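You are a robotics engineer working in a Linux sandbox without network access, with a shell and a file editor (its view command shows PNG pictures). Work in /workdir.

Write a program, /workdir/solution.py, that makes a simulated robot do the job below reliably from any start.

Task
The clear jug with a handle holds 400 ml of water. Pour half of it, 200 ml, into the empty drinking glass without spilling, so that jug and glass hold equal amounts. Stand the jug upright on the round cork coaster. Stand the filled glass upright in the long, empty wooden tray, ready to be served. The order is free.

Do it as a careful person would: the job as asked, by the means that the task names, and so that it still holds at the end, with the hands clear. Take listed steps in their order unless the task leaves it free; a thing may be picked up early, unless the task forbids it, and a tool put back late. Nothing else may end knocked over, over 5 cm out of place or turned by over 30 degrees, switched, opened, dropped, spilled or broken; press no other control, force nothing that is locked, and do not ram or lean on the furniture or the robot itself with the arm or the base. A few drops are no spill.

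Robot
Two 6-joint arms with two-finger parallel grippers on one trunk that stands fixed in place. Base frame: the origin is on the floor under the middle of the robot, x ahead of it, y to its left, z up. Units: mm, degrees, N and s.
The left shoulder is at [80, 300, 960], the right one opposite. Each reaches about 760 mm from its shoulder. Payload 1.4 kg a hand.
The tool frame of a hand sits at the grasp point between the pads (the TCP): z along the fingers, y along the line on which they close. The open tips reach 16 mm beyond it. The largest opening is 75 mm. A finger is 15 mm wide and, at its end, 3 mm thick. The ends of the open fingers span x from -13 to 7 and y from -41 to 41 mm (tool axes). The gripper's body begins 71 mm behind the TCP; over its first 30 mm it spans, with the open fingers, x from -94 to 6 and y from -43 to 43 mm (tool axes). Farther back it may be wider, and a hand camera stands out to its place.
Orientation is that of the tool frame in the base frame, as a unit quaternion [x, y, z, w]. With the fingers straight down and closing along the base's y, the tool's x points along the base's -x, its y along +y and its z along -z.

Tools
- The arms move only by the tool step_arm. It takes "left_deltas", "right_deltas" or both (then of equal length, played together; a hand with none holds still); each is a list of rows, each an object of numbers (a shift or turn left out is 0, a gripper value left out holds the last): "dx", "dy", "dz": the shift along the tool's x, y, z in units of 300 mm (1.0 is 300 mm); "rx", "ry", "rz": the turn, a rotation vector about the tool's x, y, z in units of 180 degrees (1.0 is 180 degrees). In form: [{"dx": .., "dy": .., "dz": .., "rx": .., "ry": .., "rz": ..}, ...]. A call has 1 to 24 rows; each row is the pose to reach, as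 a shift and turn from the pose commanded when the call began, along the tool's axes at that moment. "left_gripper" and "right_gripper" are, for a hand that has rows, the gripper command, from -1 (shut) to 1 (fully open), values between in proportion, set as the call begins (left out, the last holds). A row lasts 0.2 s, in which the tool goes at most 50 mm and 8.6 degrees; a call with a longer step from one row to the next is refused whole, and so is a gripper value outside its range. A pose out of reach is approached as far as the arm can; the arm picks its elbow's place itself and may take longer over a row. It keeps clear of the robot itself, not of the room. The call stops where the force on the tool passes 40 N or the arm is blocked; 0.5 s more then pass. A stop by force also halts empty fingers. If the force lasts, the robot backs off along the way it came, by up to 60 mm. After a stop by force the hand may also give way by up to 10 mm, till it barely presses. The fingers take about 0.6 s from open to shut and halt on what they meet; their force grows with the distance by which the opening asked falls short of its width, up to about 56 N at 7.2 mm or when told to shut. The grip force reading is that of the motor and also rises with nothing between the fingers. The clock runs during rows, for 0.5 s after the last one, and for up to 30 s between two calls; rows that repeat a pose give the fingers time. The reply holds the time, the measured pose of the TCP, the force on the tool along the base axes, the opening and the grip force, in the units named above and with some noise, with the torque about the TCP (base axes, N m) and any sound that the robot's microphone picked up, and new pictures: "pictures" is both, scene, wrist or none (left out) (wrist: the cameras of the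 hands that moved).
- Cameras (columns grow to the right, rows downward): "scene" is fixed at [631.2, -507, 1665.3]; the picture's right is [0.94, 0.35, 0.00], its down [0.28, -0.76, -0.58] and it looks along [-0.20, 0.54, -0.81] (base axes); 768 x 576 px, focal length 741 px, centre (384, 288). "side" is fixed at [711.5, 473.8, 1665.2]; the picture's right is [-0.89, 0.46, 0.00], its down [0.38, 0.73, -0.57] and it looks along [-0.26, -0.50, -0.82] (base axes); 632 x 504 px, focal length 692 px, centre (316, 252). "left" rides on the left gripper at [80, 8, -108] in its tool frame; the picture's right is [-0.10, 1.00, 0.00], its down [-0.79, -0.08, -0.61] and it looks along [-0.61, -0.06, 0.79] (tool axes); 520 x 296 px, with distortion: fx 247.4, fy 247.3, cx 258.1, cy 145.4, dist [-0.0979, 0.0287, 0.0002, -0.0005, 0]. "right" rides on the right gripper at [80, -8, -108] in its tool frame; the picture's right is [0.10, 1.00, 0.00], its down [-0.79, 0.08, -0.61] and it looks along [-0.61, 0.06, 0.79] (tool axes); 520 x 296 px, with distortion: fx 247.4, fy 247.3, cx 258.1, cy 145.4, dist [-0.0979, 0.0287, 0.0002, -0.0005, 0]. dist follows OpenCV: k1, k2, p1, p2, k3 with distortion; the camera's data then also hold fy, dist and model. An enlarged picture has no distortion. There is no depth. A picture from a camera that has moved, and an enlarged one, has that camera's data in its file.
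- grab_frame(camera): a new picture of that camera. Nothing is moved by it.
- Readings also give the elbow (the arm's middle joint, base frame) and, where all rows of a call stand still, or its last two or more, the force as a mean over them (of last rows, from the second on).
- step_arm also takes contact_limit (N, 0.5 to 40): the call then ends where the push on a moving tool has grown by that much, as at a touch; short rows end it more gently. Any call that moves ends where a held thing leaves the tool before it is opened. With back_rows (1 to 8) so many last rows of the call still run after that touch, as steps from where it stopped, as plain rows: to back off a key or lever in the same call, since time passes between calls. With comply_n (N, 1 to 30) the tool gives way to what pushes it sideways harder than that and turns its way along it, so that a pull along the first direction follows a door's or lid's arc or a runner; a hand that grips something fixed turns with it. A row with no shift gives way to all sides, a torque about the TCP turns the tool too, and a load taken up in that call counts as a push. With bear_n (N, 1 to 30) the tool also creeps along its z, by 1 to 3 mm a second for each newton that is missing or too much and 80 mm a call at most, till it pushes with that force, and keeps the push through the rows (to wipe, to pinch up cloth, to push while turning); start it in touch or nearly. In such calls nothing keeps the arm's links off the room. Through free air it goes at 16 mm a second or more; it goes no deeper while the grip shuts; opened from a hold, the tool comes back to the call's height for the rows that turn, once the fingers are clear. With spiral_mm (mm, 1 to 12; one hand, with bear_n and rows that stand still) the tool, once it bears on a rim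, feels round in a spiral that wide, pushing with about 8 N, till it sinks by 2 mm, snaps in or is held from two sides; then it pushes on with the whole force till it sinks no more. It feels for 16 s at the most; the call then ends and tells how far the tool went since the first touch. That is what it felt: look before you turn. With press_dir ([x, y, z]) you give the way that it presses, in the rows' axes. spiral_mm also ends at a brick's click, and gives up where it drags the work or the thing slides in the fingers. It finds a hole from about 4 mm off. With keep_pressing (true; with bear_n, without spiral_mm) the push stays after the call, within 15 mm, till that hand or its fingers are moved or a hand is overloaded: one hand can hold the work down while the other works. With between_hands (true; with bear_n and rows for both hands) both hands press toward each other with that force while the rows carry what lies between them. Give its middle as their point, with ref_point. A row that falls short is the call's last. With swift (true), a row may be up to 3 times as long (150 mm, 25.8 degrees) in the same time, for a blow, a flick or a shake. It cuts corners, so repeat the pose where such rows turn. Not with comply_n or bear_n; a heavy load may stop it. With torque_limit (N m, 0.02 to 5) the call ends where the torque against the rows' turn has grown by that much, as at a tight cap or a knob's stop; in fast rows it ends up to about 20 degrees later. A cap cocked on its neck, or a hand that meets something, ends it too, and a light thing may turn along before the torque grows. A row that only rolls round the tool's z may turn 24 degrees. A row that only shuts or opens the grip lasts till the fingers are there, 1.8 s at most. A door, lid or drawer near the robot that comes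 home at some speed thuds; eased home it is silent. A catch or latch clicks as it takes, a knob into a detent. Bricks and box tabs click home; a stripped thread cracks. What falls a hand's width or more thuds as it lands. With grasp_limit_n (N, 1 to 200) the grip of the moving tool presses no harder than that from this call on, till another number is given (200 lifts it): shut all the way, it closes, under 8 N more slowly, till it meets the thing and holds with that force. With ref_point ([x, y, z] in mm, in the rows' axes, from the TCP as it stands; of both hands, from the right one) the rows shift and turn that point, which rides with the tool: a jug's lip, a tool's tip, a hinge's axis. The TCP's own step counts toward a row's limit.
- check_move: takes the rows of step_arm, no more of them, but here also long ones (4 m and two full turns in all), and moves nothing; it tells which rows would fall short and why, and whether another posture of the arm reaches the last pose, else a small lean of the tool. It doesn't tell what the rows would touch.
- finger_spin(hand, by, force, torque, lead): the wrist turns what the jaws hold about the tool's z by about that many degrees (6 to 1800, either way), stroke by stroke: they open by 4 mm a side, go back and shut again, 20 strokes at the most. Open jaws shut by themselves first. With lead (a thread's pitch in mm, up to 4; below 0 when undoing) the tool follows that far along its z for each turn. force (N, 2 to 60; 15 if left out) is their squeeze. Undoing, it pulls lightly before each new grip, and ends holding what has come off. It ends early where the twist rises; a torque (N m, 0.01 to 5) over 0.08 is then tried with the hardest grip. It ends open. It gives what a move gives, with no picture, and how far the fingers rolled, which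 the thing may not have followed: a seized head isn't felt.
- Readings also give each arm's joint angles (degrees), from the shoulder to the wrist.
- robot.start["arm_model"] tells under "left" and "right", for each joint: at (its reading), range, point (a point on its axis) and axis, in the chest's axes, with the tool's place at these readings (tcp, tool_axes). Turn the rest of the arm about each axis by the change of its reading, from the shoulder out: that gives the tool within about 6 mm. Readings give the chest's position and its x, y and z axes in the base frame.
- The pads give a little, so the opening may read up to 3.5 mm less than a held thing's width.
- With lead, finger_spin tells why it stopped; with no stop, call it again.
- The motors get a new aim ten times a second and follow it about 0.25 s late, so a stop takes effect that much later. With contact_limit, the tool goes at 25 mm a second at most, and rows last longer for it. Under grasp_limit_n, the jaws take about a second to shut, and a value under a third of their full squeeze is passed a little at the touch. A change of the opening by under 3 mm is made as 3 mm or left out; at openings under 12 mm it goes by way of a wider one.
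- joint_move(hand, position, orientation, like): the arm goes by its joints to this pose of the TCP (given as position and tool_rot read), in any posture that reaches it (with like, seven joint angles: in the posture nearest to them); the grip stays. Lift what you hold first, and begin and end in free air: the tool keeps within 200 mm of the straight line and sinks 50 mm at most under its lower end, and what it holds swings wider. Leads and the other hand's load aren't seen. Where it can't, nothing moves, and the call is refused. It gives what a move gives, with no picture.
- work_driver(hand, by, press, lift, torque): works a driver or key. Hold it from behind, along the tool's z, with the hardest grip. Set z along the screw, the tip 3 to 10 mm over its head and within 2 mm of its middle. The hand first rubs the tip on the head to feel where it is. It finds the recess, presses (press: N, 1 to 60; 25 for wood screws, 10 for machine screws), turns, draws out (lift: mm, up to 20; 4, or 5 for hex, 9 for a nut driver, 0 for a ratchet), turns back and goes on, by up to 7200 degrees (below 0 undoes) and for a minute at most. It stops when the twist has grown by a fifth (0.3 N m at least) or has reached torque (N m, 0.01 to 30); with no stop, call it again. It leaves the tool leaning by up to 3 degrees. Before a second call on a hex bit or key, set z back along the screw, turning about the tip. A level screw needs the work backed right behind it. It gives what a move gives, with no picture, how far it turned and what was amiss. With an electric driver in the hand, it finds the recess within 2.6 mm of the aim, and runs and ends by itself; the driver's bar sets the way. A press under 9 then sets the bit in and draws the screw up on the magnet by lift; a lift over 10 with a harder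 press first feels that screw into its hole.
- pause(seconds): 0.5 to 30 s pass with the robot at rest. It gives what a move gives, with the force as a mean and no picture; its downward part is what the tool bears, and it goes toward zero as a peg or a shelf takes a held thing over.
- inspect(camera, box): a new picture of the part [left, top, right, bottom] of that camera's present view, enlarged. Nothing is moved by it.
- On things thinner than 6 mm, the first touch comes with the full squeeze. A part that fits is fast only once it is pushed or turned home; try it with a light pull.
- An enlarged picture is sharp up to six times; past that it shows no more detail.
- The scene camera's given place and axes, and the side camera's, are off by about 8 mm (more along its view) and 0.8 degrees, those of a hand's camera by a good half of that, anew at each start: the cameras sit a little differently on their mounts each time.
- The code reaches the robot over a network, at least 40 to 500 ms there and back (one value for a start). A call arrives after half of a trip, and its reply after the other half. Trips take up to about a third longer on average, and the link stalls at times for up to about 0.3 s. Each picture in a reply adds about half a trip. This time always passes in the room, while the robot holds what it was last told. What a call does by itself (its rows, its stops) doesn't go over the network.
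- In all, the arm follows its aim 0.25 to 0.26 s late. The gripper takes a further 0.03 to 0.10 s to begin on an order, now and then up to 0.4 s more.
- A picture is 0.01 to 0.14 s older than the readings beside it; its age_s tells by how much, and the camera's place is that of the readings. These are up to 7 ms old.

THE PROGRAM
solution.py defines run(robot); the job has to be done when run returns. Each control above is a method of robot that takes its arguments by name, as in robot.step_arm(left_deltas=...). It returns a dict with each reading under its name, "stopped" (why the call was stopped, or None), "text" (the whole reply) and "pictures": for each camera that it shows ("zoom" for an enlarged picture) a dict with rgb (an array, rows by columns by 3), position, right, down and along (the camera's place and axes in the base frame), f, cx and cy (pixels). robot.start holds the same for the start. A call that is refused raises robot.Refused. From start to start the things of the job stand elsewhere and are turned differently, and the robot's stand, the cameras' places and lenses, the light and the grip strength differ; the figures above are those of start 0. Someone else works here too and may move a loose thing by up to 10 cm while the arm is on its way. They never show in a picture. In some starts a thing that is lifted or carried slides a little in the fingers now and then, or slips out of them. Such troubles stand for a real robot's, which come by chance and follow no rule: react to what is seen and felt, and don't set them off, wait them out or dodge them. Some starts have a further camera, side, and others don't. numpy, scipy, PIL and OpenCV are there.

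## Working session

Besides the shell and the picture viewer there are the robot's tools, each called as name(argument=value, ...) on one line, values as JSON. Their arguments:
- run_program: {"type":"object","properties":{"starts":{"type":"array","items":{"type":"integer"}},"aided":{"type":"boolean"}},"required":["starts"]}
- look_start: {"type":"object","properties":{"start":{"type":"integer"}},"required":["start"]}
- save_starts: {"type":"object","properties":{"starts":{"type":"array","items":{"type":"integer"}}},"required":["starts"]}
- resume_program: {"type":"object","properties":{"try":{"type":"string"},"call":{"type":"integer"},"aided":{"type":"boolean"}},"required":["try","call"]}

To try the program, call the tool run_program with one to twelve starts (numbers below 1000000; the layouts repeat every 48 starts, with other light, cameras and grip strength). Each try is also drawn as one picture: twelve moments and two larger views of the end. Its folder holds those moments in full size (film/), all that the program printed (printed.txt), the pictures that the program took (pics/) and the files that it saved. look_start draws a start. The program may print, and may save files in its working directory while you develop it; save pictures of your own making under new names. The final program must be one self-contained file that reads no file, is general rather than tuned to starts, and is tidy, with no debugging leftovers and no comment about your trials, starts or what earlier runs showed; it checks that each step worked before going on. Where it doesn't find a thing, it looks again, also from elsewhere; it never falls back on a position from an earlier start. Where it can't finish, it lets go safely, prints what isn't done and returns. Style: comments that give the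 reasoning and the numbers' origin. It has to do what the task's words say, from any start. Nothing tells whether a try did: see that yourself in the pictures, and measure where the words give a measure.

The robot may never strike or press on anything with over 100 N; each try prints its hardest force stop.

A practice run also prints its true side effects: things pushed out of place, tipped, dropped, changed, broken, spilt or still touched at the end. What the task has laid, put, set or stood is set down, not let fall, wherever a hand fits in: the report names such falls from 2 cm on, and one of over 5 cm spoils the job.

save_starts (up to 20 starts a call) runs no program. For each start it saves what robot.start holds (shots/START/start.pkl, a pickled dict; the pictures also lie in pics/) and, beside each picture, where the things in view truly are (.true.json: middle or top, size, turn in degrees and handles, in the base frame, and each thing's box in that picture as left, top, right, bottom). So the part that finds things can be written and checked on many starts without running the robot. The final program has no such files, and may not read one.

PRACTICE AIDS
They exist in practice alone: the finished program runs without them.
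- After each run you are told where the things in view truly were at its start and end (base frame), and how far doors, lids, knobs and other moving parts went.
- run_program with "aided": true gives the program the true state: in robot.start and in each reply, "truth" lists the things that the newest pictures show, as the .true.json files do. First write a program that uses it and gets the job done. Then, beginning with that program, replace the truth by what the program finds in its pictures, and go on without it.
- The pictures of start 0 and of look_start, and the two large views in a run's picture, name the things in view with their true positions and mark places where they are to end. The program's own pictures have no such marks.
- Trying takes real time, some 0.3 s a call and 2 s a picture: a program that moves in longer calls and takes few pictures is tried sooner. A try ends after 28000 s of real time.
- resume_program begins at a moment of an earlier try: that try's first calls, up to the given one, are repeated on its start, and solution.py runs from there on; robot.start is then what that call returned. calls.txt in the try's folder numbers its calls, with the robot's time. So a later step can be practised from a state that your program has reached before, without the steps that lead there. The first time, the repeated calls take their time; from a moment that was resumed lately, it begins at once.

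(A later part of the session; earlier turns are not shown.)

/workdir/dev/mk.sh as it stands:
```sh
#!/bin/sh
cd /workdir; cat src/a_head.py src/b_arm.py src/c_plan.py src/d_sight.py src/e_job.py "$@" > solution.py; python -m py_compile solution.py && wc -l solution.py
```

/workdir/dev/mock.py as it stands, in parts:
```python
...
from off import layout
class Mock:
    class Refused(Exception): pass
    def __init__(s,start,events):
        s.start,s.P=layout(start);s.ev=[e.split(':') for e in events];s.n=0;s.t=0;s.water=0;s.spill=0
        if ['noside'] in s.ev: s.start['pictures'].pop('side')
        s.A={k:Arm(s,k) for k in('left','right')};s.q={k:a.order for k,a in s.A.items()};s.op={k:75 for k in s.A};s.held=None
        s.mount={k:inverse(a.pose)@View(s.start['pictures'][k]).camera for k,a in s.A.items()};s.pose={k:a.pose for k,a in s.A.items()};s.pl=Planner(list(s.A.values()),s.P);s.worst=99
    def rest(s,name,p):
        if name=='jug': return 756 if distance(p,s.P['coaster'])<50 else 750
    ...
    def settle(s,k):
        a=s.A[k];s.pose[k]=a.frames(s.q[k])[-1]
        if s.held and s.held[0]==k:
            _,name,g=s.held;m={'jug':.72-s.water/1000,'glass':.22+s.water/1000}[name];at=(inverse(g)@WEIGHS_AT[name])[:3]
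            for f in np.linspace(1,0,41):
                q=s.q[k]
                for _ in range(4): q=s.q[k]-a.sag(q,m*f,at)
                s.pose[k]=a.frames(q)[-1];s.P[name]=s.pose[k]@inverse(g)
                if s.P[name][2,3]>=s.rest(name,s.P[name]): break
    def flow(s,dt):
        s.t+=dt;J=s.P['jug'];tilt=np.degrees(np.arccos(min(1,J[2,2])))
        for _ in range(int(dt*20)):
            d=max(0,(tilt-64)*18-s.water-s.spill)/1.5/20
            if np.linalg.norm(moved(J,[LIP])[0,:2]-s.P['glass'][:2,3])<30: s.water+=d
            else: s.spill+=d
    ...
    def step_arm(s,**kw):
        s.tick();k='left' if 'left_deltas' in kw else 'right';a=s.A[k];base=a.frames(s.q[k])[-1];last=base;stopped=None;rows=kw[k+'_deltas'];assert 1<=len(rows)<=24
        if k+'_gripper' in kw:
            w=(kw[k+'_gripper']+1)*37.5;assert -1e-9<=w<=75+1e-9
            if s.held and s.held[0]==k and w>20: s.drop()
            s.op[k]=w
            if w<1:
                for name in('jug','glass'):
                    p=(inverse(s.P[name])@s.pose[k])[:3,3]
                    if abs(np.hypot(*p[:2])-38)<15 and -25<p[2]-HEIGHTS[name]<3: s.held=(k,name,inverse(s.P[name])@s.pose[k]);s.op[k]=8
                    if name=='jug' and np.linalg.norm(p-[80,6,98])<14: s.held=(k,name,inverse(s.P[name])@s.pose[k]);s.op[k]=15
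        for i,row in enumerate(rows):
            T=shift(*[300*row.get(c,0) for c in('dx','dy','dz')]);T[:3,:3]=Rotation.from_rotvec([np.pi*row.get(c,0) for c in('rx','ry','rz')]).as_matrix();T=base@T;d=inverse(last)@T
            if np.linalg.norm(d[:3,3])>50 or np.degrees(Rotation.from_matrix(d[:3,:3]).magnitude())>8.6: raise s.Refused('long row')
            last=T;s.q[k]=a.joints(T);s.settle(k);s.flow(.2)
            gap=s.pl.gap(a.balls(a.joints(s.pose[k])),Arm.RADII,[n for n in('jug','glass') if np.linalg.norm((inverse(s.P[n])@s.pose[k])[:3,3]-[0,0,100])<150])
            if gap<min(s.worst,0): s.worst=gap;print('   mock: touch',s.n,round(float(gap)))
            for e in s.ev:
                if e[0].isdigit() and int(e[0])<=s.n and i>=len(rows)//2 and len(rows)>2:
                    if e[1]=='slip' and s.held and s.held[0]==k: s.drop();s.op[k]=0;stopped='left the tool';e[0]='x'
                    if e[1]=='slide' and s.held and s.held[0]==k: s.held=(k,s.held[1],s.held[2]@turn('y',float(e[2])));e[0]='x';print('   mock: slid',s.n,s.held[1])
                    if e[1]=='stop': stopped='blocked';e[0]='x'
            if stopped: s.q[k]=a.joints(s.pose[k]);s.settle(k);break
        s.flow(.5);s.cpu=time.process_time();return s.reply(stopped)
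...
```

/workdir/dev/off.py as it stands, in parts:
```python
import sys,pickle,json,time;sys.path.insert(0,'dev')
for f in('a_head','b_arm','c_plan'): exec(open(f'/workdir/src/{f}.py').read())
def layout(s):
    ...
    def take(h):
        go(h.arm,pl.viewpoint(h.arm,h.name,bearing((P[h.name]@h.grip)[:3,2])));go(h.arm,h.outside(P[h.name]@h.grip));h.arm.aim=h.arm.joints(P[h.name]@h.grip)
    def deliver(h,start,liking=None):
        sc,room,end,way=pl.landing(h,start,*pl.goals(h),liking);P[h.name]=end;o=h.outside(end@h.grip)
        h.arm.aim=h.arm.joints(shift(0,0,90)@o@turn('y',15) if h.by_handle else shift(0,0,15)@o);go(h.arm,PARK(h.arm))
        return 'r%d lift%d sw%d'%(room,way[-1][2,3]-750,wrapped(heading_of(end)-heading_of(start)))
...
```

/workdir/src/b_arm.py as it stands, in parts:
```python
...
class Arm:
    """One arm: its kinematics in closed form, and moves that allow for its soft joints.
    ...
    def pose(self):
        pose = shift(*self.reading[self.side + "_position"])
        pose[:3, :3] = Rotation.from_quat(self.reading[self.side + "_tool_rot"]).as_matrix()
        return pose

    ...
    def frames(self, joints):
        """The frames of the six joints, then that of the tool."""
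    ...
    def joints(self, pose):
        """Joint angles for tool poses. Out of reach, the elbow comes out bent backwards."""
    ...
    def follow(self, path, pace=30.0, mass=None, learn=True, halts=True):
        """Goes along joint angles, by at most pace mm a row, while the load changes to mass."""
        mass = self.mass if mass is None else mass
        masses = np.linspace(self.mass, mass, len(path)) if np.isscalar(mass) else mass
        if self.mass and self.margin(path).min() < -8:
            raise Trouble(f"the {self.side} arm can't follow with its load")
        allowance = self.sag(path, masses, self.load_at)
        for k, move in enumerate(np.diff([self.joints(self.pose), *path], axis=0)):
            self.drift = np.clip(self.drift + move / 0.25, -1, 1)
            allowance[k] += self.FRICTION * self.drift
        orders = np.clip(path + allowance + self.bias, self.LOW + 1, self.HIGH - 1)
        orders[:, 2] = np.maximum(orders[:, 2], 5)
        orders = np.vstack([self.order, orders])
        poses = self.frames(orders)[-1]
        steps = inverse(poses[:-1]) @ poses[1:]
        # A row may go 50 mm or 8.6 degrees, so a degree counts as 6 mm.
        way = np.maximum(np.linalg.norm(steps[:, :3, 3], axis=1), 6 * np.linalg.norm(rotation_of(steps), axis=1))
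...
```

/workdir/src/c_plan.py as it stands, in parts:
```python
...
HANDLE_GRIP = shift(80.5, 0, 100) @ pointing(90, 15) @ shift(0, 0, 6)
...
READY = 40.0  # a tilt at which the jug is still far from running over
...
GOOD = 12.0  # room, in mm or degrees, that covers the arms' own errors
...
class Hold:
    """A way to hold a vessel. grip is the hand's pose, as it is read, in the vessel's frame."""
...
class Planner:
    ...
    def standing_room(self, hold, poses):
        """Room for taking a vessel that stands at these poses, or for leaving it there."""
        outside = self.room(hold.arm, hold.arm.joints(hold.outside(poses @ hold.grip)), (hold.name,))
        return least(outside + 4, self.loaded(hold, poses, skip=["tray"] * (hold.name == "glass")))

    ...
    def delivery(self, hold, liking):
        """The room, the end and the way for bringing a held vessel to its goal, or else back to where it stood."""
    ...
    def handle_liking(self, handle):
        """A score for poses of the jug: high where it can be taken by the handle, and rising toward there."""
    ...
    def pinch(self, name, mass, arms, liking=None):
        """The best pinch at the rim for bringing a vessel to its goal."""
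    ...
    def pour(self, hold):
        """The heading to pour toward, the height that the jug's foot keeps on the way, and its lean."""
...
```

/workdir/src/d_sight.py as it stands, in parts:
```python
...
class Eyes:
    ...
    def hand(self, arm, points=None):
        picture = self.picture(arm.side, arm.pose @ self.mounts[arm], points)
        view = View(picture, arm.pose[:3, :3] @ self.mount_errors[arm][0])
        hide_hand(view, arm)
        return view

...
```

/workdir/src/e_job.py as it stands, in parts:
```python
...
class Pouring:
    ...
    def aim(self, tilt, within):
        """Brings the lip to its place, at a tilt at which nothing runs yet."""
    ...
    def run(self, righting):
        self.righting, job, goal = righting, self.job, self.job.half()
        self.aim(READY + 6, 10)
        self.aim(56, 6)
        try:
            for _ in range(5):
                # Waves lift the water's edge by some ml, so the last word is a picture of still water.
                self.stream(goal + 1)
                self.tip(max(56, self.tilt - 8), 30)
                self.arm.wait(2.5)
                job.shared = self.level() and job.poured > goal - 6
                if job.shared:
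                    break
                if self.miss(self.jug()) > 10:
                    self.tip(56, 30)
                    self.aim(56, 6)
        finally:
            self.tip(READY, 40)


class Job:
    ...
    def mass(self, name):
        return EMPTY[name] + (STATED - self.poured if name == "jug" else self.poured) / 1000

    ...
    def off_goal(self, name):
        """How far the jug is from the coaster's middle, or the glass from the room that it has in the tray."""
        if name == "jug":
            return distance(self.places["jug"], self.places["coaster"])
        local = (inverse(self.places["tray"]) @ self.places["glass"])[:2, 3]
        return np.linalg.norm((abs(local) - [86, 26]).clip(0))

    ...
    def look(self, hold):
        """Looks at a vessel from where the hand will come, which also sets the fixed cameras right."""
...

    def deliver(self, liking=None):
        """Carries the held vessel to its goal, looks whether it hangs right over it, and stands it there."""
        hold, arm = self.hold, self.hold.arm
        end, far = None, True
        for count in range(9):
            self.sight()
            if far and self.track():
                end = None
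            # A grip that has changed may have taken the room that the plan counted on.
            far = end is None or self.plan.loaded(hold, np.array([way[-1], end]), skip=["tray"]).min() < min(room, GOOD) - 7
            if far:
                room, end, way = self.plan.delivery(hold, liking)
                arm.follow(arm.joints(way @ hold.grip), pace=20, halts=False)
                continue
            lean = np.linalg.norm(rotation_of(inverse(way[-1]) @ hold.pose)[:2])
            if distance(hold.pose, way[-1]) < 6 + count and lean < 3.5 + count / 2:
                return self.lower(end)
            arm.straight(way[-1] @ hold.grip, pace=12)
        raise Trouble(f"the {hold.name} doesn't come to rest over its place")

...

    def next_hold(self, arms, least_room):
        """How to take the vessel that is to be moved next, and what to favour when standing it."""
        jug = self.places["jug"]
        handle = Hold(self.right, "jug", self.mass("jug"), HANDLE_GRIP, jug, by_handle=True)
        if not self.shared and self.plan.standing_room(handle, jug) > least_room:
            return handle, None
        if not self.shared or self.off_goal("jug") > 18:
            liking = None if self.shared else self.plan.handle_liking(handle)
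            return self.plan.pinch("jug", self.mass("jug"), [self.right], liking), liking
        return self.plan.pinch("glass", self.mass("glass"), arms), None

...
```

```bash
cd /workdir; cat > dev/ed.py <<'E'
def sub(p,a,b):
    s=open(p).read();assert s.count(a)==1,(p,a,s.count(a));open(p,'w').write(s.replace(a,b))
def cut(p,a,b,new):
    s=open(p).read();i=s.index(a);j=s.index(b,i) if b else len(s);open(p,'w').write(s[:i]+new+s[j:])
A,B,C,D,E=['/workdir/src/'+f+'.py' for f in('a_head','b_arm','c_plan','d_sight','e_job')]
T,M,O=['/workdir/dev/'+f+'.py' for f in('trace','mock','off')]
E
python - <<'E'
exec(open('/workdir/dev/ed.py').read())
sub(B,'self.drift + move / 0.25, -1, 1)','self.drift + move / (1.2 * self.FRICTION), -1, 1)')
sub(E,'''        self.aim(READY + 6, 10)
        self.aim(56, 6)
        try:
''','''        try:
            self.aim(READY + 6, 10)
            self.aim(56, 6)
''')
sub(E,'def deliver(self, liking=None):','def deliver(self):')
sub(E,'self.plan.delivery(hold, liking)','self.plan.delivery(hold, self.liking(hold.name))')
cut(E,'    def next_hold(','\n\ndef run','''    def handle(self):
        return Hold(self.right, "jug", self.mass("jug"), HANDLE_GRIP, self.places.get("jug"), by_handle=True)

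    def liking(self, name):
        """A jug that is still to be poured from should be stood with its handle toward the hand."""
        return self.plan.handle_liking(self.handle()) if name == "jug" and not self.shared else None

    def next_hold(self, arms, least_room):
        """How to take the vessel that is to be moved next."""
        if not self.shared and self.plan.standing_room(self.handle(), self.places["jug"]) > least_room:
            return self.handle()
        if not self.shared or self.off_goal("jug") > 18:
            return self.plan.pinch("jug", self.mass("jug"), [self.right], self.liking("jug"))
        return self.plan.pinch("glass", self.mass("glass"), arms)

    def advance(self):
        """Does the next thing that is to do. The grip is chosen anew once a hand has looked."""
        hold = self.next_hold(self.arms, 0.8 * GOOD)
        self.look(hold)
        hold = self.next_hold([hold.arm], 0.6 * GOOD)
        self.take(hold)
        if hold.by_handle:
            self.pour()
        self.deliver()
''')
sub(M,"s.q[k]=a.joints(T);s.settle(k);s.flow(.2)","q=a.joints(T);s.fr[k]=np.clip(s.fr[k]+q-s.q[k],-FR,FR);s.q[k]=q;s.settle(k);s.flow(.2)")
sub(M,"a=s.A[k];s.pose[k]=a.frames(s.q[k])[-1]","a=s.A[k];Q=s.q[k]-s.fr[k];s.pose[k]=a.frames(Q)[-1]")
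sub(M,"                q=s.q[k]\n                for _ in range(4): q=s.q[k]-a.sag","                q=Q\n                for _ in range(4): q=Q-a.sag")
sub(M,"s.held=None\n        s.mount","s.held=None;s.fr={k:np.zeros(6) for k in s.A}\n        s.mount")
sub(M,"class Mock:","FR=0.7*Arm.FRICTION\nclass Mock:")
E
cat > dev/mocks.sh <<'E'
#!/bin/bash
cd /workdir; for e in "$@"; do (echo "$e: $(python dev/mock.py $e 2>&1 | tail -14 | sed 's/mock: //;s/released/rel/;s/height/h/' | tr '\n' '|' | tr -s ' ')") & if [ $(jobs -r | wc -l) -ge 2 ]; then wait -n; fi; done; wait
E
chmod +x dev/mocks.sh; dev/mk.sh dev/trace.py; dev/mocks.sh "2 66:slide:-20" "2 26:slide:17 66:slide:18" "0 90:slide:-20" "9 60:slide:20"
```

```text
1421 solution.py
2 26:slide:17 66:slide:18:  slid 26 jug| rel jug h -5 t 57 call 35 tilt 1| slid 66 jug| rel jug h 0 t 174 call 141 tilt 1| rel glass h 1 t 223 call 168 tilt 1|Done: the glass holds 203 ml.|end: calls 173 t 233 cpu 34 water 199 spill 0 jug off 4 glass [-9. -6.] /tmp/mock5560|
2 66:slide:-20:  rel jug h -4 t 58 call 35 tilt 0| slid 66 jug| rel jug h 0 t 181 call 148 tilt 16| rel glass h 0 t 231 call 175 tilt 1|Done: the glass holds 202 ml.|end: calls 180 t 242 cpu 34 water 198 spill 0 jug off 5 glass [13. -4.] /tmp/mock5550|
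9 60:slide:20:  slid 61 jug| rel jug h -1 t 154 call 154 tilt 1| rel glass h 1 t 207 call 181 tilt 1|Done: the glass holds 201 ml.|end: calls 186 t 217 cpu 29 water 202 spill 29 jug off 4 glass [ 5. -8.] /tmp/mock5587|
0 90:slide:-20:  rel jug h -4 t 59 call 35 tilt 0| slid 92 jug| rel jug h 0 t 211 call 185 tilt 11| rel glass h 1 t 262 call 212 tilt 1|Done: the glass holds 203 ml.|end: calls 217 t 273 cpu 39 water 204 spill 37 jug off 2 glass [-35. 2.] /tmp/mock5576|
```

```bash
cd /workdir; ls; wc -l src/*.py; cat src/a_head.py src/b_arm.py
```

```text
__pycache__
dev
pics
runs
shots
solution.py
src
start0
view
   85 src/a_head.py
  160 src/b_arm.py
  314 src/c_plan.py
  389 src/d_sight.py
  406 src/e_job.py
 1354 total
import cv2
import numpy as np
from scipy.spatial.transform import Rotation

DESK = 750.0  # height of the desk top


class Trouble(Exception):
    """A step cannot be finished."""


# ---------------------------------------------------------------- poses
# Poses are 4 x 4 matrices, in mm and degrees. All helpers take whole arrays of them.

def shift(x, y, z):
    pose = np.zeros(np.broadcast(x, y, z).shape + (4, 4)) + np.eye(4)
    pose[..., 0, 3], pose[..., 1, 3], pose[..., 2, 3] = x, y, z
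    return pose


def turn(axis, degrees):
    angle = np.radians(degrees)
    i, j = {"x": (1, 2), "y": (2, 0), "z": (0, 1)}[axis]
    pose = np.zeros(np.shape(angle) + (4, 4)) + np.eye(4)
    pose[..., i, i] = pose[..., j, j] = np.cos(angle)
    pose[..., j, i], pose[..., i, j] = np.sin(angle), -np.sin(angle)
    return pose


def rotated(vectors):
    """Turns given as rotation vectors, in degrees."""
    pose = np.zeros(np.shape(vectors)[:-1] + (4, 4)) + np.eye(4)
    pose[..., :3, :3] = Rotation.from_rotvec(vectors, degrees=True).as_matrix()
    return pose


def rotation_of(pose):
    return Rotation.from_matrix(pose[..., :3, :3]).as_rotvec(degrees=True)


def pointing(heading, pitch):
    """Fingers along this compass heading, pitched down, closing level."""
    return turn("z", heading) @ turn("y", 90 + np.asarray(pitch))


def standing(x, y, yaw=0.0, z=DESK):
    return shift(x, y, z) @ turn("z", yaw)


def moved(pose, points):
    """Points (n, 3) carried by poses (..., 4, 4), as (..., n, 3)."""
    return np.asarray(points, float) @ np.swapaxes(pose[..., :3, :3], -1, -2) + pose[..., None, :3, 3]


def between(first, last, count=25):
    """Poses along the straight line and the shortest turn from one pose to another."""
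    share = np.linspace(0, 1, count)[:, None]
    place = shift(*((1 - share) * first[:3, 3] + share * last[:3, 3]).T)
    return place @ rotated(share * rotation_of(last @ inverse(first))) @ shift(*-first[:3, 3]) @ first


def wrapped(degrees):
    return (np.asarray(degrees) + 180) % 360 - 180


def bearing(vector):
    return np.degrees(np.arctan2(vector[..., 1], vector[..., 0]))


def distance(first, last):
    """How far apart two poses are, seen from above."""
    return np.linalg.norm((first - last)[..., :2, 3], axis=-1)


def choices(*ranges):
    """Every combination of the ranges, as one flat array for each."""
    return [grid.ravel() for grid in np.meshgrid(*ranges, indexing="ij")]


def least(*values):
    return np.min(np.broadcast_arrays(*values), axis=0)


inverse = np.linalg.inv


# ---------------------------------------------------------------- the arms

SHUT = 2.0  # empty fingers read less than this; the thinnest wall, 2.5 mm and curved, reads over 4


class Arm:
    """One arm: its kinematics in closed form, and moves that allow for its soft joints.

    Joints here: base yaw, upper arm over level, elbow, wrist pitch, wrist yaw and roll.
    Lengths and ranges are those of robot.start["arm_model"], put into these terms.
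    """
    UPPER, FORE = 264.0, 252.2
    LOW = np.array([-140, -28, -11.7, -74.2, -88, -118])
    HIGH = np.array([140, 178, 161, 101.7, 88, 118])
    STIFFNESS = np.array([80, 80, 80, 10, 10, 10])  # N m/rad, from the sag under a known load
    FRICTION = np.array([0.21, 0.67, 0.3, 0.38, 0.34, 0.29])  # degrees by which a joint stops short of its order
    # x, y, z and radius in the tool frame: fingers, body, motor, camera and its rod, wrist
    HAND = np.array([*([x, side * y, z, r] for side in (-1, 1) for x, y, z, r in
                       ((-3, 30, 4, 14), (-20, 28, -30, 27), (-20, 25, -85, 32), (-65, 22, -85, 34))),
                     [-95, 0, -135, 38], [87, 0, -117, 27], [35, 0, -135, 20], [-44, 0, -160, 48]])
    RADII = np.r_[HAND[:, 3], 52, 42, 42, 48]

    def __init__(self, robot, side):
        self.robot, self.side = robot, side
        self.sign = 1 if side == "left" else -1
        self.base = np.array([60, 300 * self.sign, 960])
        self.reading = robot.start
        self.mass, self.load_at = 0.0, np.zeros(3)  # kg, and where that weighs in the tool frame
        self.aim = self.order = self.joints(self.pose)  # wanted, and told to the motors
        self.drift = np.zeros(6)  # which way each joint went last, from -1 to 1
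        self.bias = np.zeros(6)  # learnt: what the joints fall short by beyond sag and friction

    @property
    def pose(self):
        pose = shift(*self.reading[self.side + "_position"])
        pose[:3, :3] = Rotation.from_quat(self.reading[self.side + "_tool_rot"]).as_matrix()
        return pose

    @property
    def target(self):
        return self.frames(self.aim)[-1]

    @property
    def opening(self):
        return self.reading[self.side + "_opening"]

    def frames(self, joints):
        """The frames of the six joints, then that of the tool."""
        q = np.moveaxis(joints, -1, 0)
        links = (shift(*self.base) @ turn("z", q[0]), shift(20, 0, 0) @ turn("y", -q[1]),
                 shift(self.UPPER, 0, 0) @ turn("y", q[2]), shift(self.FORE, 0, 0) @ turn("y", q[3]),
                 shift(74, 0, 0) @ turn("z", q[4]), turn("y", 90) @ turn("z", q[5]), shift(44.3, 0, 166.5))
        frames = [links[0]]
        for link in links[1:]:
            frames.append(frames[-1] @ link)
        return frames

    def joints(self, pose):
        """Joint angles for tool poses. Out of reach, the elbow comes out bent backwards."""
        wrist = moved(pose, [[-44.3, 0, -166.5]])[..., 0, :] - self.base
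        yaw = bearing(wrist)
        local = turn("z", -yaw) @ pose
        pitch = np.arctan2(-local[..., 2, 2], local[..., 0, 2])
        sideways = np.degrees(np.arcsin(np.clip(local[..., 1, 2], -1, 1)))
        rest = turn("y", -90) @ turn("z", -sideways) @ turn("y", -np.degrees(pitch)) @ local
        out = np.hypot(wrist[..., 0], wrist[..., 1]) - 20 - 74 * np.cos(pitch)
        up = wrist[..., 2] + 74 * np.sin(pitch)
        cosine = (out ** 2 + up ** 2 - self.UPPER ** 2 - self.FORE ** 2) / (2 * self.UPPER * self.FORE)
        elbow = np.arccos(np.clip(cosine, -1, 1)) - np.maximum(cosine - 1, 0) * 3
        upper = np.arctan2(up, out) + np.arctan2(self.FORE * np.sin(elbow), self.UPPER + self.FORE * np.cos(elbow))
        return np.stack([yaw, *np.degrees([upper, elbow, pitch - elbow + upper]), sideways, bearing(rest[..., 0])], -1)

    def sag(self, joints, mass, load_at):
        """What to add to the joints so that a load bends them back to where they should be."""
        frames = self.frames(joints)
        load = (frames[-1][..., :3, :3] @ load_at[..., None])[..., 0] + frames[-1][..., :3, 3]
        levers = [sign * np.cross(frame[..., :3, axis], load - frame[..., :3, 3])[..., 2]
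                  for frame, axis, sign in zip(frames, (2, 1, 1, 1, 2, 2), (1, -1, 1, 1, 1, 1))]
        return np.degrees(9.81e-3 * np.asarray(mass)[..., None] * np.stack(levers, -1) / self.STIFFNESS)

    def balls(self, joints):
        """Centres of the balls that stand for the hand and forearm; their radii are RADII."""
        frames = self.frames(joints)
        forearm = moved(frames[2], [[x, 0, 0] for x in (0, 85, 170, self.FORE)])
        return np.concatenate([moved(frames[-1], self.HAND[:, :3]), forearm], -2)

    def margin(self, joints):
        """Degrees left to the nearest joint end. A straight elbow counts as an end."""
        return np.minimum(np.minimum(joints - self.LOW, self.HIGH - joints).min(-1), (joints[..., 2] - 5) / 1.5)

    def follow(self, path, pace=30.0, mass=None, learn=True, halts=True):
        """Goes along joint angles, by at most pace mm a row, while the load changes to mass."""
        mass = self.mass if mass is None else mass
        masses = np.linspace(self.mass, mass, len(path)) if np.isscalar(mass) else mass
        if self.mass and self.margin(path).min() < -8:
            raise Trouble(f"the {self.side} arm can't follow with its load")
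        allowance = self.sag(path, masses, self.load_at)
        for k, move in enumerate(np.diff([self.joints(self.pose), *path], axis=0)):
            self.drift = np.clip(self.drift + move / (1.2 * self.FRICTION), -1, 1)
            allowance[k] += self.FRICTION * self.drift
        orders = np.clip(path + allowance + self.bias, self.LOW + 1, self.HIGH - 1)
        orders[:, 2] = np.maximum(orders[:, 2], 5)
        orders = np.vstack([self.order, orders])
        poses = self.frames(orders)[-1]
        steps = inverse(poses[:-1]) @ poses[1:]
        # A row may go 50 mm or 8.6 degrees, so a degree counts as 6 mm.
        way = np.maximum(np.linalg.norm(steps[:, :3, 3], axis=1), 6 * np.linalg.norm(rotation_of(steps), axis=1))
        way = np.r_[0, np.cumsum(way + 1e-6)]
        count = int(way[-1] / pace) + 3
        if not halts:
            count = min(count, max(24, int(way[-1] / 45) + 3))
        speed = np.minimum(1, np.minimum(np.arange(count) + 1, count - np.arange(count)) / 3)  # eases in and out
        marks = np.cumsum(speed) / speed.sum() * way[-1]
        orders = np.stack([np.interp(marks, way, column) for column in orders.T], -1)
        for part in np.array_split(orders, -(-count // 24)):
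            steps = inverse(self.frames(self.order)[-1]) @ self.frames(part)[-1]
            rows = np.c_[steps[:, :3, 3] / 300, rotation_of(steps) / 180]
            self.step([dict(zip(("dx", "dy", "dz", "rx", "ry", "rz"), row)) for row in rows.tolist()])
            self.order = part[-1]
        self.aim, self.mass = path[-1], masses[-1]
        if learn:
            self.bias = np.clip(self.order - allowance[-1] - self.joints(self.pose), -6, 6)

    def step(self, rows, **options):
        self.reading = self.robot.step_arm(**{self.side + "_deltas": rows}, **options)
        reason = self.reading["stopped"] or "out of reach" in self.reading["text"] and "it can't get there"
        if reason:
            self.regain()
            raise Trouble(f"the {self.side} arm stopped: {reason}")

    def regain(self):
        """A stop drops the motors' order for one that isn't told. This gives them a known one again."""
        self.wait(0.5)
        self.mass *= self.opening > SHUT
        self.aim, self.bias, self.drift = self.joints(self.pose), np.zeros(6), np.zeros(6)
        self.order = self.aim + self.sag(self.aim, self.mass, self.load_at)
        pose = self.frames(self.order)[-1]
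        self.reading = self.robot.joint_move(
            hand=self.side, position=pose[:3, 3].tolist(), like=self.reading[self.side + "_joint angles"],
            orientation=Rotation.from_matrix(pose[:3, :3]).as_quat().tolist())

    def straight(self, pose, **options):
        self.follow(self.joints(between(self.target, pose)), **options)

    def settle(self):
        """Takes out what the last move fell short by."""
        self.follow(self.aim[None])

    def wait(self, seconds):
        self.reading = self.robot.pause(seconds=seconds)

    def relax(self):
        """Orders the arm to where it stands, so that it doesn't spring when the fingers let go."""
        self.mass, self.bias, self.drift = 0.0, np.zeros(6), np.zeros(6)
        self.follow(self.joints(self.pose)[None], learn=False)

    def grip(self, opening):
        self.step([{}], **{self.side + "_gripper": opening / 37.5 - 1})
```

```bash
cd /workdir; cat src/c_plan.py
```

```text
# ---------------------------------------------------------------- planning

# What the hands keep clear of, as upright blocks with round corners in each thing's own frame:
# middle along x, half length, half width, corner radius, height. The jug's handle is on its +x side.
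BLOCKS = {"jug": [(0, 0, 0, 47, 168), (50, 27, 0, 10, 158), (-40, 0, 0, 14, 168)],
          "glass": [(0, 0, 0, 40, 92)], "coaster": [(0, 0, 0, 50, 6)], "tray": [(0, 125, 65, 0, 40)]}
# The furniture, as least and greatest corners, wide enough for wherever the robot stands at the desk.
FURNITURE = np.array([[[-900, -900, 0], [1200, 900, DESK]],
                      [[-70, -445, 0], [172, 445, 858]],  # the robot's trunk, its mast and its shoulders
                      [[-90, -45, 0], [0, 45, 1700]],
                      [[10, -350, 0], [110, -250, 1070]],
                      [[10, 250, 0], [110, 350, 1070]],
                      [[620, 165, 0], [1200, 900, 775]],  # keyboard and mouse
                      [[535, 100, 1085], [1200, 460, 1500]]])  # the lamp that hangs over the desk


def ring(radius, z, count=12):
    angle = np.arange(count) * 2 * np.pi / count
    return np.c_[radius * np.cos(angle), radius * np.sin(angle), np.full(count, z)]


LIP = np.array([-50.0, 0, 167])  # the tip of the jug's spout
HULLS = {"jug": np.vstack([ring(44, 0), ring(46, 45), ring(42, 95), ring(38, 166), LIP, [85, 0, 110], [70, 0, 70]]),
         "glass": np.vstack([ring(37, 0), ring(40, 92)])}
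WEIGHS_AT = {"jug": np.array([3, 0, 55, 1]), "glass": np.array([0, 0, 36, 1])}

# The square-on grip on the handle: one finger through the loop, the bar between the pads.
# Pouring is then a roll of the wrist. A steeper hand jams under the handle's arch, and a
# flatter one brings the hand's camera down on the desk.
HANDLE_GRIP = shift(80.5, 0, 100) @ pointing(90, 15) @ shift(0, 0, 6)

# The robot takes an arm for blocked when it comes to rest some 65 mm from its order, and then
# lets it sink by that much. So a loaded arm only rests in postures that sag clearly less.
MOST_SAG = 65.0
READY = 40.0  # a tilt at which the jug is still far from running over
POURING_TILTS = np.array([READY, 50, 62, 72, 84])
GOOD = 12.0  # room, in mm or degrees, that covers the arms' own errors
LIFTS = {"jug": 26, "glass": 62}  # carried no higher than clears the coaster, or the tray's wall


def comfort(room):
    """The score of so much room: steep until it is enough, gentle from there on."""
    return 3 * np.minimum(room, GOOD) + 0.3 * np.minimum(room, 2 * GOOD)


def rim_grip(name, heading, pitch, side):
    """A pinch of the wall at the rim, in the vessel's frame: both are wider than the jaws open.

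    The glass is pinched shallowly, so that the finger inside stays above the water.
    """
    radius, height = {"jug": (37, 154), "glass": (38, 87)}[name]
    return turn("z", heading) @ shift(0, side * radius, height) @ pointing(0, pitch)


def pouring(glass, heading, tilt, floor, lean):
    """The jug on its way to pour toward a heading: it tips as it nears the glass.

    From 50 degrees on, well before water comes, the lip stays 14 mm short of the glass's middle,
    which leaves room for the arc of the stream, and 20 mm over its rim, unless the jug's foot
    would then be lower than floor. The jug may lean sideways about its lip; once it is tipped,
    that does little but turn the stream.
    """
    short = 14 + 1.4 * np.maximum(50 - tilt, 0)
    angle = np.radians(tilt)
    height = np.maximum(glass[2, 3] + 112, floor + 167 * np.cos(angle) - 9 * np.sin(angle))
    return (standing(glass[0, 3], glass[1, 3], heading + 180, 0) @ shift(short, 0, height)
            @ turn("y", -tilt) @ turn("x", lean) @ shift(*-LIP))


def looking(arm, point, heading, pitch, back, up):
    """Hand poses that put the hand's camera so far back from a point and over it."""
    return (standing(point[0], point[1], heading, point[2]) @ shift(-back, 0, up) @ pointing(0, pitch)
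            @ shift(-80, -8 * arm.sign, 108))


def heading_of(vessel):
    """The yaw of a vessel that may be tipped toward its spout."""
    return bearing(vessel[..., :3, 1]) - 90


def carrying(start, ends, swing, bulge, lift, lean, count):
    """A vessel's poses from start to over ends, on a bowed line, turning by swing and coming to this lean.

    Its foot keeps at least lift over the desk.
    """
    share = np.linspace(0, 1, count)
    way = ends[..., :3, 3] - start[:3, 3]
    swing, bulge, lift = (np.asarray(value)[..., None] for value in (swing, bulge, lift + lean[2, 3]))
    aside = bulge * np.sin(np.pi * share) / np.hypot(way[..., :1], way[..., 1:2]).clip(50)
    height = DESK + lift + (start[2, 3] - DESK - lift).clip(0) * (1 - share)
    tilts = np.outer(1 - share, rotation_of(turn("z", -heading_of(start)) @ start)) + np.outer(share, rotation_of(lean))
    return standing(start[0, 3] + share * way[..., :1] - aside * way[..., 1:2],
                    start[1, 3] + share * way[..., 1:2] + aside * way[..., :1],
                    heading_of(start) + swing * share, height) @ rotated(tilts)


class Hold:
    """A way to hold a vessel. grip is the hand's pose, as it is read, in the vessel's frame."""

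    def __init__(self, arm, name, mass, grip, home, by_handle=False):
        self.arm, self.name, self.mass, self.home, self.by_handle = arm, name, mass, home, by_handle
        self.grip = self.planned = grip

    @property
    def pose(self):
        return self.arm.pose @ inverse(self.grip)

    def outside(self, hand):
        """Where the fingers are clear of the vessel: back out of the handle, or up off the rim."""
        return hand @ shift(0, 0, -60) if self.by_handle else shift(0, 0, 48) @ hand

    def leans(self):
        """Rotation vectors by which the vessel may be left leaning, from none to all that it has turned in the fingers.

        The hand can't always make up for such a turn: the wrist or the desk may be in its way.
        """
        return np.outer([0, 0.25, 0.5, 0.75, 1], rotation_of(self.planned @ inverse(self.grip)) * [1, 1, 0])


class Planner:
    """Rates candidate moves by the least room they leave, and picks among them."""

    def __init__(self, arms, places):
        self.arms, self.places = arms, places

    def gap(self, points, radii, skip):
        """Least distance from balls to the things on the desk."""
        gap = np.full(points.shape[:-2], np.inf)
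        for name, place in self.places.items():
            if name not in skip:
                local = moved(inverse(place), points)
                for middle, length, width, corner, height in BLOCKS[name]:
                    out = np.hypot((abs(local[..., 0] - middle) - length).clip(0),
                                   (abs(local[..., 1]) - width).clip(0)) - corner
                    up = local[..., 2] - height
                    distance = np.where((out > 0) & (up > 0), np.hypot(out, up), np.maximum(out, up))
                    gap = np.minimum(gap, (distance - radii).min(-1))
        return gap

    def room(self, arm, joints, skip=(), others=None):
        """Room of a hand at these joints: to the joints' ends, the furniture, the things, the other arm.

        The robot cuts moves short that bring its arms near each other, so they stay 25 mm apart.
        """
        balls = arm.balls(joints)
        if others is None:
            others = next(other.balls(other.aim) for other in self.arms if other is not arm)
        others = others.reshape(-1, 3)
        squares = (balls ** 2).sum(-1)[..., None] + (others ** 2).sum(-1) - 2 * balls @ others.T
        apart = np.sqrt(squares.clip(0)) - Arm.RADII[:, None] - np.resize(Arm.RADII, len(others))
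        boxes = [(np.linalg.norm(balls - balls.clip(*box), axis=-1) - Arm.RADII).min(-1) for box in FURNITURE]
        return least(arm.margin(joints), *boxes, self.gap(balls, Arm.RADII, skip), apart.min((-1, -2)) - 25)

    def loaded(self, hold, poses, most_sag=MOST_SAG, skip=()):
        """The same for a hand that holds a vessel at these poses, with its sag and its own room."""
        arm, hand = hold.arm, poses @ hold.grip
        joints = arm.joints(hand)
        orders = joints + arm.sag(joints, hold.mass, (inverse(hold.grip) @ WEIGHS_AT[hold.name])[..., :3])
        sag = np.linalg.norm(arm.frames(orders)[-1][..., :3, 3] - hand[..., :3, 3], axis=-1)
        return least(self.room(arm, joints, (hold.name,)), arm.margin(orders), most_sag - sag,
                     self.gap(moved(poses, HULLS[hold.name]), 0, (hold.name, "coaster", *skip)))

    def standing_room(self, hold, poses):
        """Room for taking a vessel that stands at these poses, or for leaving it there."""
        outside = self.room(hold.arm, hold.arm.joints(hold.outside(poses @ hold.grip)), (hold.name,))
        return least(outside + 4, self.loaded(hold, poses, skip=["tray"] * (hold.name == "glass")))

    def landing(self, hold, start, spots, costs, liking=None, lean=np.zeros(3)):
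        """Where to stand a held vessel, and the way to over there. Gives a score, the room, the end, the way.

        liking(ends) adds to the score of end poses.
        """
        spot, swing = choices(np.arange(len(spots)), np.arange(-210, 211, 10) if hold.name == "jug" else np.arange(-100, 101, 10))
        # A leaning vessel comes down on the edge of its foot, and rocks flat as the fingers open.
        lean = shift(0, 0, HULLS[hold.name][0, 0] * np.sin(np.radians(np.linalg.norm(lean)))) @ rotated(lean)
        ends = standing(spots[spot, 0], spots[spot, 1], heading_of(start) + swing, spots[spot, 2]) @ lean
        lifts = (LIFTS[hold.name] + 16 * hold.by_handle) + np.array([0, 26, 60])
        hovers = shift(0, 0, DESK + lifts[0] - spots[spot, 2]) @ ends
        room = np.minimum(self.standing_room(hold, ends), self.loaded(hold, hovers))
        score = comfort(room) - costs[spot] - 0.01 * abs(swing) + (liking(ends) if liking else 0)
        end, bulge, lift = choices(np.argsort(-score)[:24], (0, -70, 70), lifts)
        # The way is gone without a halt, so its sag counts only at its end.
        ways = carrying(start, ends[end], swing[end], bulge, lift, lean, 9)[:, 1:]
        way = self.loaded(hold, ways, MOST_SAG + np.r_[np.full(7, 25), 0]).min(-1)
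        score = score[end] + comfort(np.minimum(room[end], way)) - comfort(room[end]) - 0.03 * abs(bulge) - 0.1 * (lift - lifts[0])
        best = score.argmax()
        return (score[best], min(room[end[best]], way[best]), ends[end[best]],
                carrying(start, ends[end[best]], swing[end[best]], bulge[best], lift[best], lean, 40))

    def delivery(self, hold, liking):
        """The room, the end and the way for bringing a held vessel to its goal, or else back to where it stood."""
        spots, costs = self.goals(hold)
        spots, costs = np.vstack([spots, hold.home[:3, 3]]), np.r_[costs, 45]
        start, plans = hold.arm.target @ inverse(hold.grip), []
        for lean in hold.leans():
            score, room, end, way = self.landing(hold, start, spots, costs, liking, lean)
            plans.append((score - 1.5 * np.linalg.norm(lean), room, end, np.vstack([between(start, way[0], 5), way])))
            if room > GOOD and score > 0:
                break
        _, room, end, way = max(plans, key=lambda plan: plan[0])
        if room < -10:
            raise Trouble(f"there is no room to stand the {hold.name}")
        return room, end, way

    def goals(self, hold):
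        """The spots where a vessel is to stand, and what each costs."""
        if hold.name == "jug":
            return moved(self.places["coaster"], [[0, 0, 6]]), np.zeros(1)
        # The tray's floor is 242 x 122 mm. Its middle is best, but often beyond the reach.
        along, across = choices(np.arange(-72, 73, 12), (-12, 0, 12))
        costs = 0.08 * abs(along) + 0.3 * (abs(along) - 55).clip(0) + 0.8 * abs(across)
        return moved(self.places["tray"], np.c_[along, across, 0 * along + 4]), costs

    def handle_liking(self, handle):
        """A score for poses of the jug: high where it can be taken by the handle, and rising toward there."""
        yaws = np.arange(0, 360, 5)
        room = self.standing_room(handle, standing(*self.places["coaster"][:2, 3], yaws, DESK + 6))

        def liking(ends):
            then = np.interp(heading_of(ends), yaws, room, period=360)
            left_to_turn = abs(wrapped(heading_of(ends) - yaws[room.argmax()]))
            return 8 * (then > GOOD) + 0.5 * then.clip(0, 1.5 * GOOD) - 0.05 * left_to_turn
        return liking

    def pinch(self, name, mass, arms, liking=None):
        """The best pinch at the rim for bringing a vessel to its goal."""
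        place, plans = self.places[name], []
        # On the jug the pinch, 90 degrees round from the hand's heading, keeps 45 from spout and handle.
        headings = np.r_[-45:46:15, 135:226:15] if name == "jug" else np.arange(-120, 121, 10) - heading_of(place)
        pitches = (35, 40, 45, 52, 60, 70, 80) if name == "jug" else (20, 23, 26, 30, 35, 42, 50)
        for arm in arms:
            for pitch, side in zip(*choices(pitches, (-1, 1))):
                grips = rim_grip(name, headings, pitch, side)
                start = standing(*place[:2, 3], heading_of(place), DESK + LIFTS[name])
                holds = Hold(arm, name, mass, grips, place)
                pick = np.minimum(self.standing_room(holds, place), self.loaded(holds, start) + 4)
                askew = abs(wrapped(heading_of(place) + headings - bearing(place[:3, 3] - arm.base)))
                for k in np.argsort(0.02 * askew - np.minimum(pick, 2 * GOOD))[:5 if name == "jug" else 1]:
                    if pick[k] > 0:
                        hold = Hold(arm, name, mass, grips[k], place)
                        score, room, end, _ = self.landing(hold, start, *self.goals(hold), liking)
                        score += comfort(min(pick[k], room)) - comfort(room) + 0.25 * min(pitch, 42) + 1.5 * min(pitch, pitches[2])
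                        plans.append((score, min(pick[k], room), hold))
        _, room, hold = max(plans, key=lambda plan: plan[0], default=(0, 0, None))
        if room < 2:
            raise Trouble(f"there is no way to carry the {name} by its rim")
        return hold

    def pour(self, hold):
        """The heading to pour toward, the height that the jug's foot keeps on the way, and its lean."""
        glass, start = self.places["glass"], hold.arm.target @ inverse(hold.grip)
        heading, floor, lean = choices(np.arange(0, 360, 3), (DESK + 42, DESK + 68), hold.leans()[::2, 0])
        poses = pouring(glass, heading[:, None], POURING_TILTS, floor[:, None], lean[:, None])
        room = self.loaded(hold, poses).min(-1)
        usable = np.argsort(-room)[:90]
        ways = np.array([between(shift(0, 0, floor[k] - start[2, 3]) @ start, poses[k, 0], 9) for k in usable])
        # The way there is made without a halt, so its sag doesn't count.
        room = np.minimum(room[usable], self.loaded(hold, ways, np.inf).min(-1) + 4)
        best = (np.minimum(room, 1.5 * GOOD) + 0.05 * room - 0.1 * floor[usable] - 0.6 * abs(lean[usable])).argmax()
        if room[best] < 0:
            raise Trouble("there is no room to pour")
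        return heading[usable[best]], floor[usable[best]], lean[usable[best]]

    def pouring_lean(self, hold, heading, floor):
        """The least lean of the jug that leaves room for all of the pouring."""
        lean = hold.leans()[:, 0]
        room = self.loaded(hold, pouring(self.places["glass"], heading, POURING_TILTS, floor, lean[:, None])).min(-1)
        if room.max() < -8:
            raise Trouble("there is no room left to pour")
        return lean[(np.minimum(room, GOOD) - 0.3 * abs(lean)).argmax()]

    def watch(self, arm, hold, jugs):
        """A pose from which this hand's camera sees the glass and, aslant, the mouth of the jug at these poses."""
        glass, heading = self.places["glass"], heading_of(jugs[-1])
        aslant, pitch, back, up = choices(np.arange(-100, 101, 10), (40, 45, 50, 55), (200, 225, 250, 280), (60, 80, 100))
        poses = looking(arm, glass[:3, 3] + [0, 0, 92], heading + aslant, pitch, back, up)
        joints = arm.joints(poses)
        to_jug = np.linalg.norm(arm.balls(joints)[:, :, None] - moved(jugs, HULLS["jug"]).reshape(-1, 3), axis=-1).min(-1)
        room = np.minimum(self.room(arm, joints, ("jug",), hold.arm.balls(hold.arm.joints(jugs @ hold.grip))),
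                          (to_jug - Arm.RADII).min(-1) - 15)
        score = (np.minimum(room, 1.5 * GOOD) - 0.15 * abs(abs(aslant) - 45) - 0.3 * abs(pitch - 50)
                 - 0.04 * abs(back - 215) - 0.05 * abs(up - 80))
        return poses[score.argmax()]

    def viewpoint(self, arm, name, heading):
        """A pose, near this heading, from which the hand's camera looks down at all of a vessel."""
        height = HULLS[name][:, 2].max()
        aside, tipped, back, up = choices(np.arange(-90, 91, 15), np.arange(-20, 11, 5), (-30, 0, 30), (0, 30, 60))
        poses = looking(arm, self.places[name][:3, 3], heading + aside, 62 + tipped,
                        190 + 0.3 * height + back, 150 + 0.6 * height + up)
        room = self.room(arm, arm.joints(poses))
        # Until a hand has looked, the scene camera's places may be 25 mm off, hence the wider room.
        score = np.minimum(room, 2.5 * GOOD) - 0.1 * abs(aside) - 0.3 * abs(tipped) - 0.05 * abs(back) - 0.05 * up
        return poses[score.argmax()]

    def route(self, arm, pose):
        """Joint angles to a pose through free air, arching over or drawing back from what is in the way."""
        share = np.linspace(0, 1, 41)[:, None]
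        upper, elbow, hurry = choices((0, 6, 12, 20, 30, 42), (0, 15, 30, 45), (0, -1, 1))
        arch = np.minimum(1, 5 * np.minimum(share, 1 - share))
        routes = arm.aim + share * (arm.joints(pose) - arm.aim) + np.zeros((len(upper), 1, 1))
        routes[..., 1:3] += arch * np.c_[upper, elbow][:, None]
        # The arm may swing round before it stretches, or after.
        routes[..., :1] += hurry[:, None, None] * share * (1 - share) * (routes[0, -1, 0] - routes[0, 0, 0])
        room = self.room(arm, routes)
        # Near its ends a route has no more room than they have; in between it should have plenty.
        wanted = least(3 * GOOD, room[0, 0] + 150 * share[:, 0], room[0, -1] + 150 * (1 - share[:, 0]))
        wanted = np.minimum(wanted, np.maximum(arm.margin(routes), 0.8 * min(GOOD, room[0, 0], room[0, -1])))
        lack = (wanted - room).clip(0).max(-1)
        best = (lack + 0.05 * upper + 0.05 * elbow + abs(hurry)).argmin()
        if room[best].min() < min(0, room[0, 0]) - 5:
            raise Trouble(f"the {arm.side} hand finds no free way")
        return routes[best]
```

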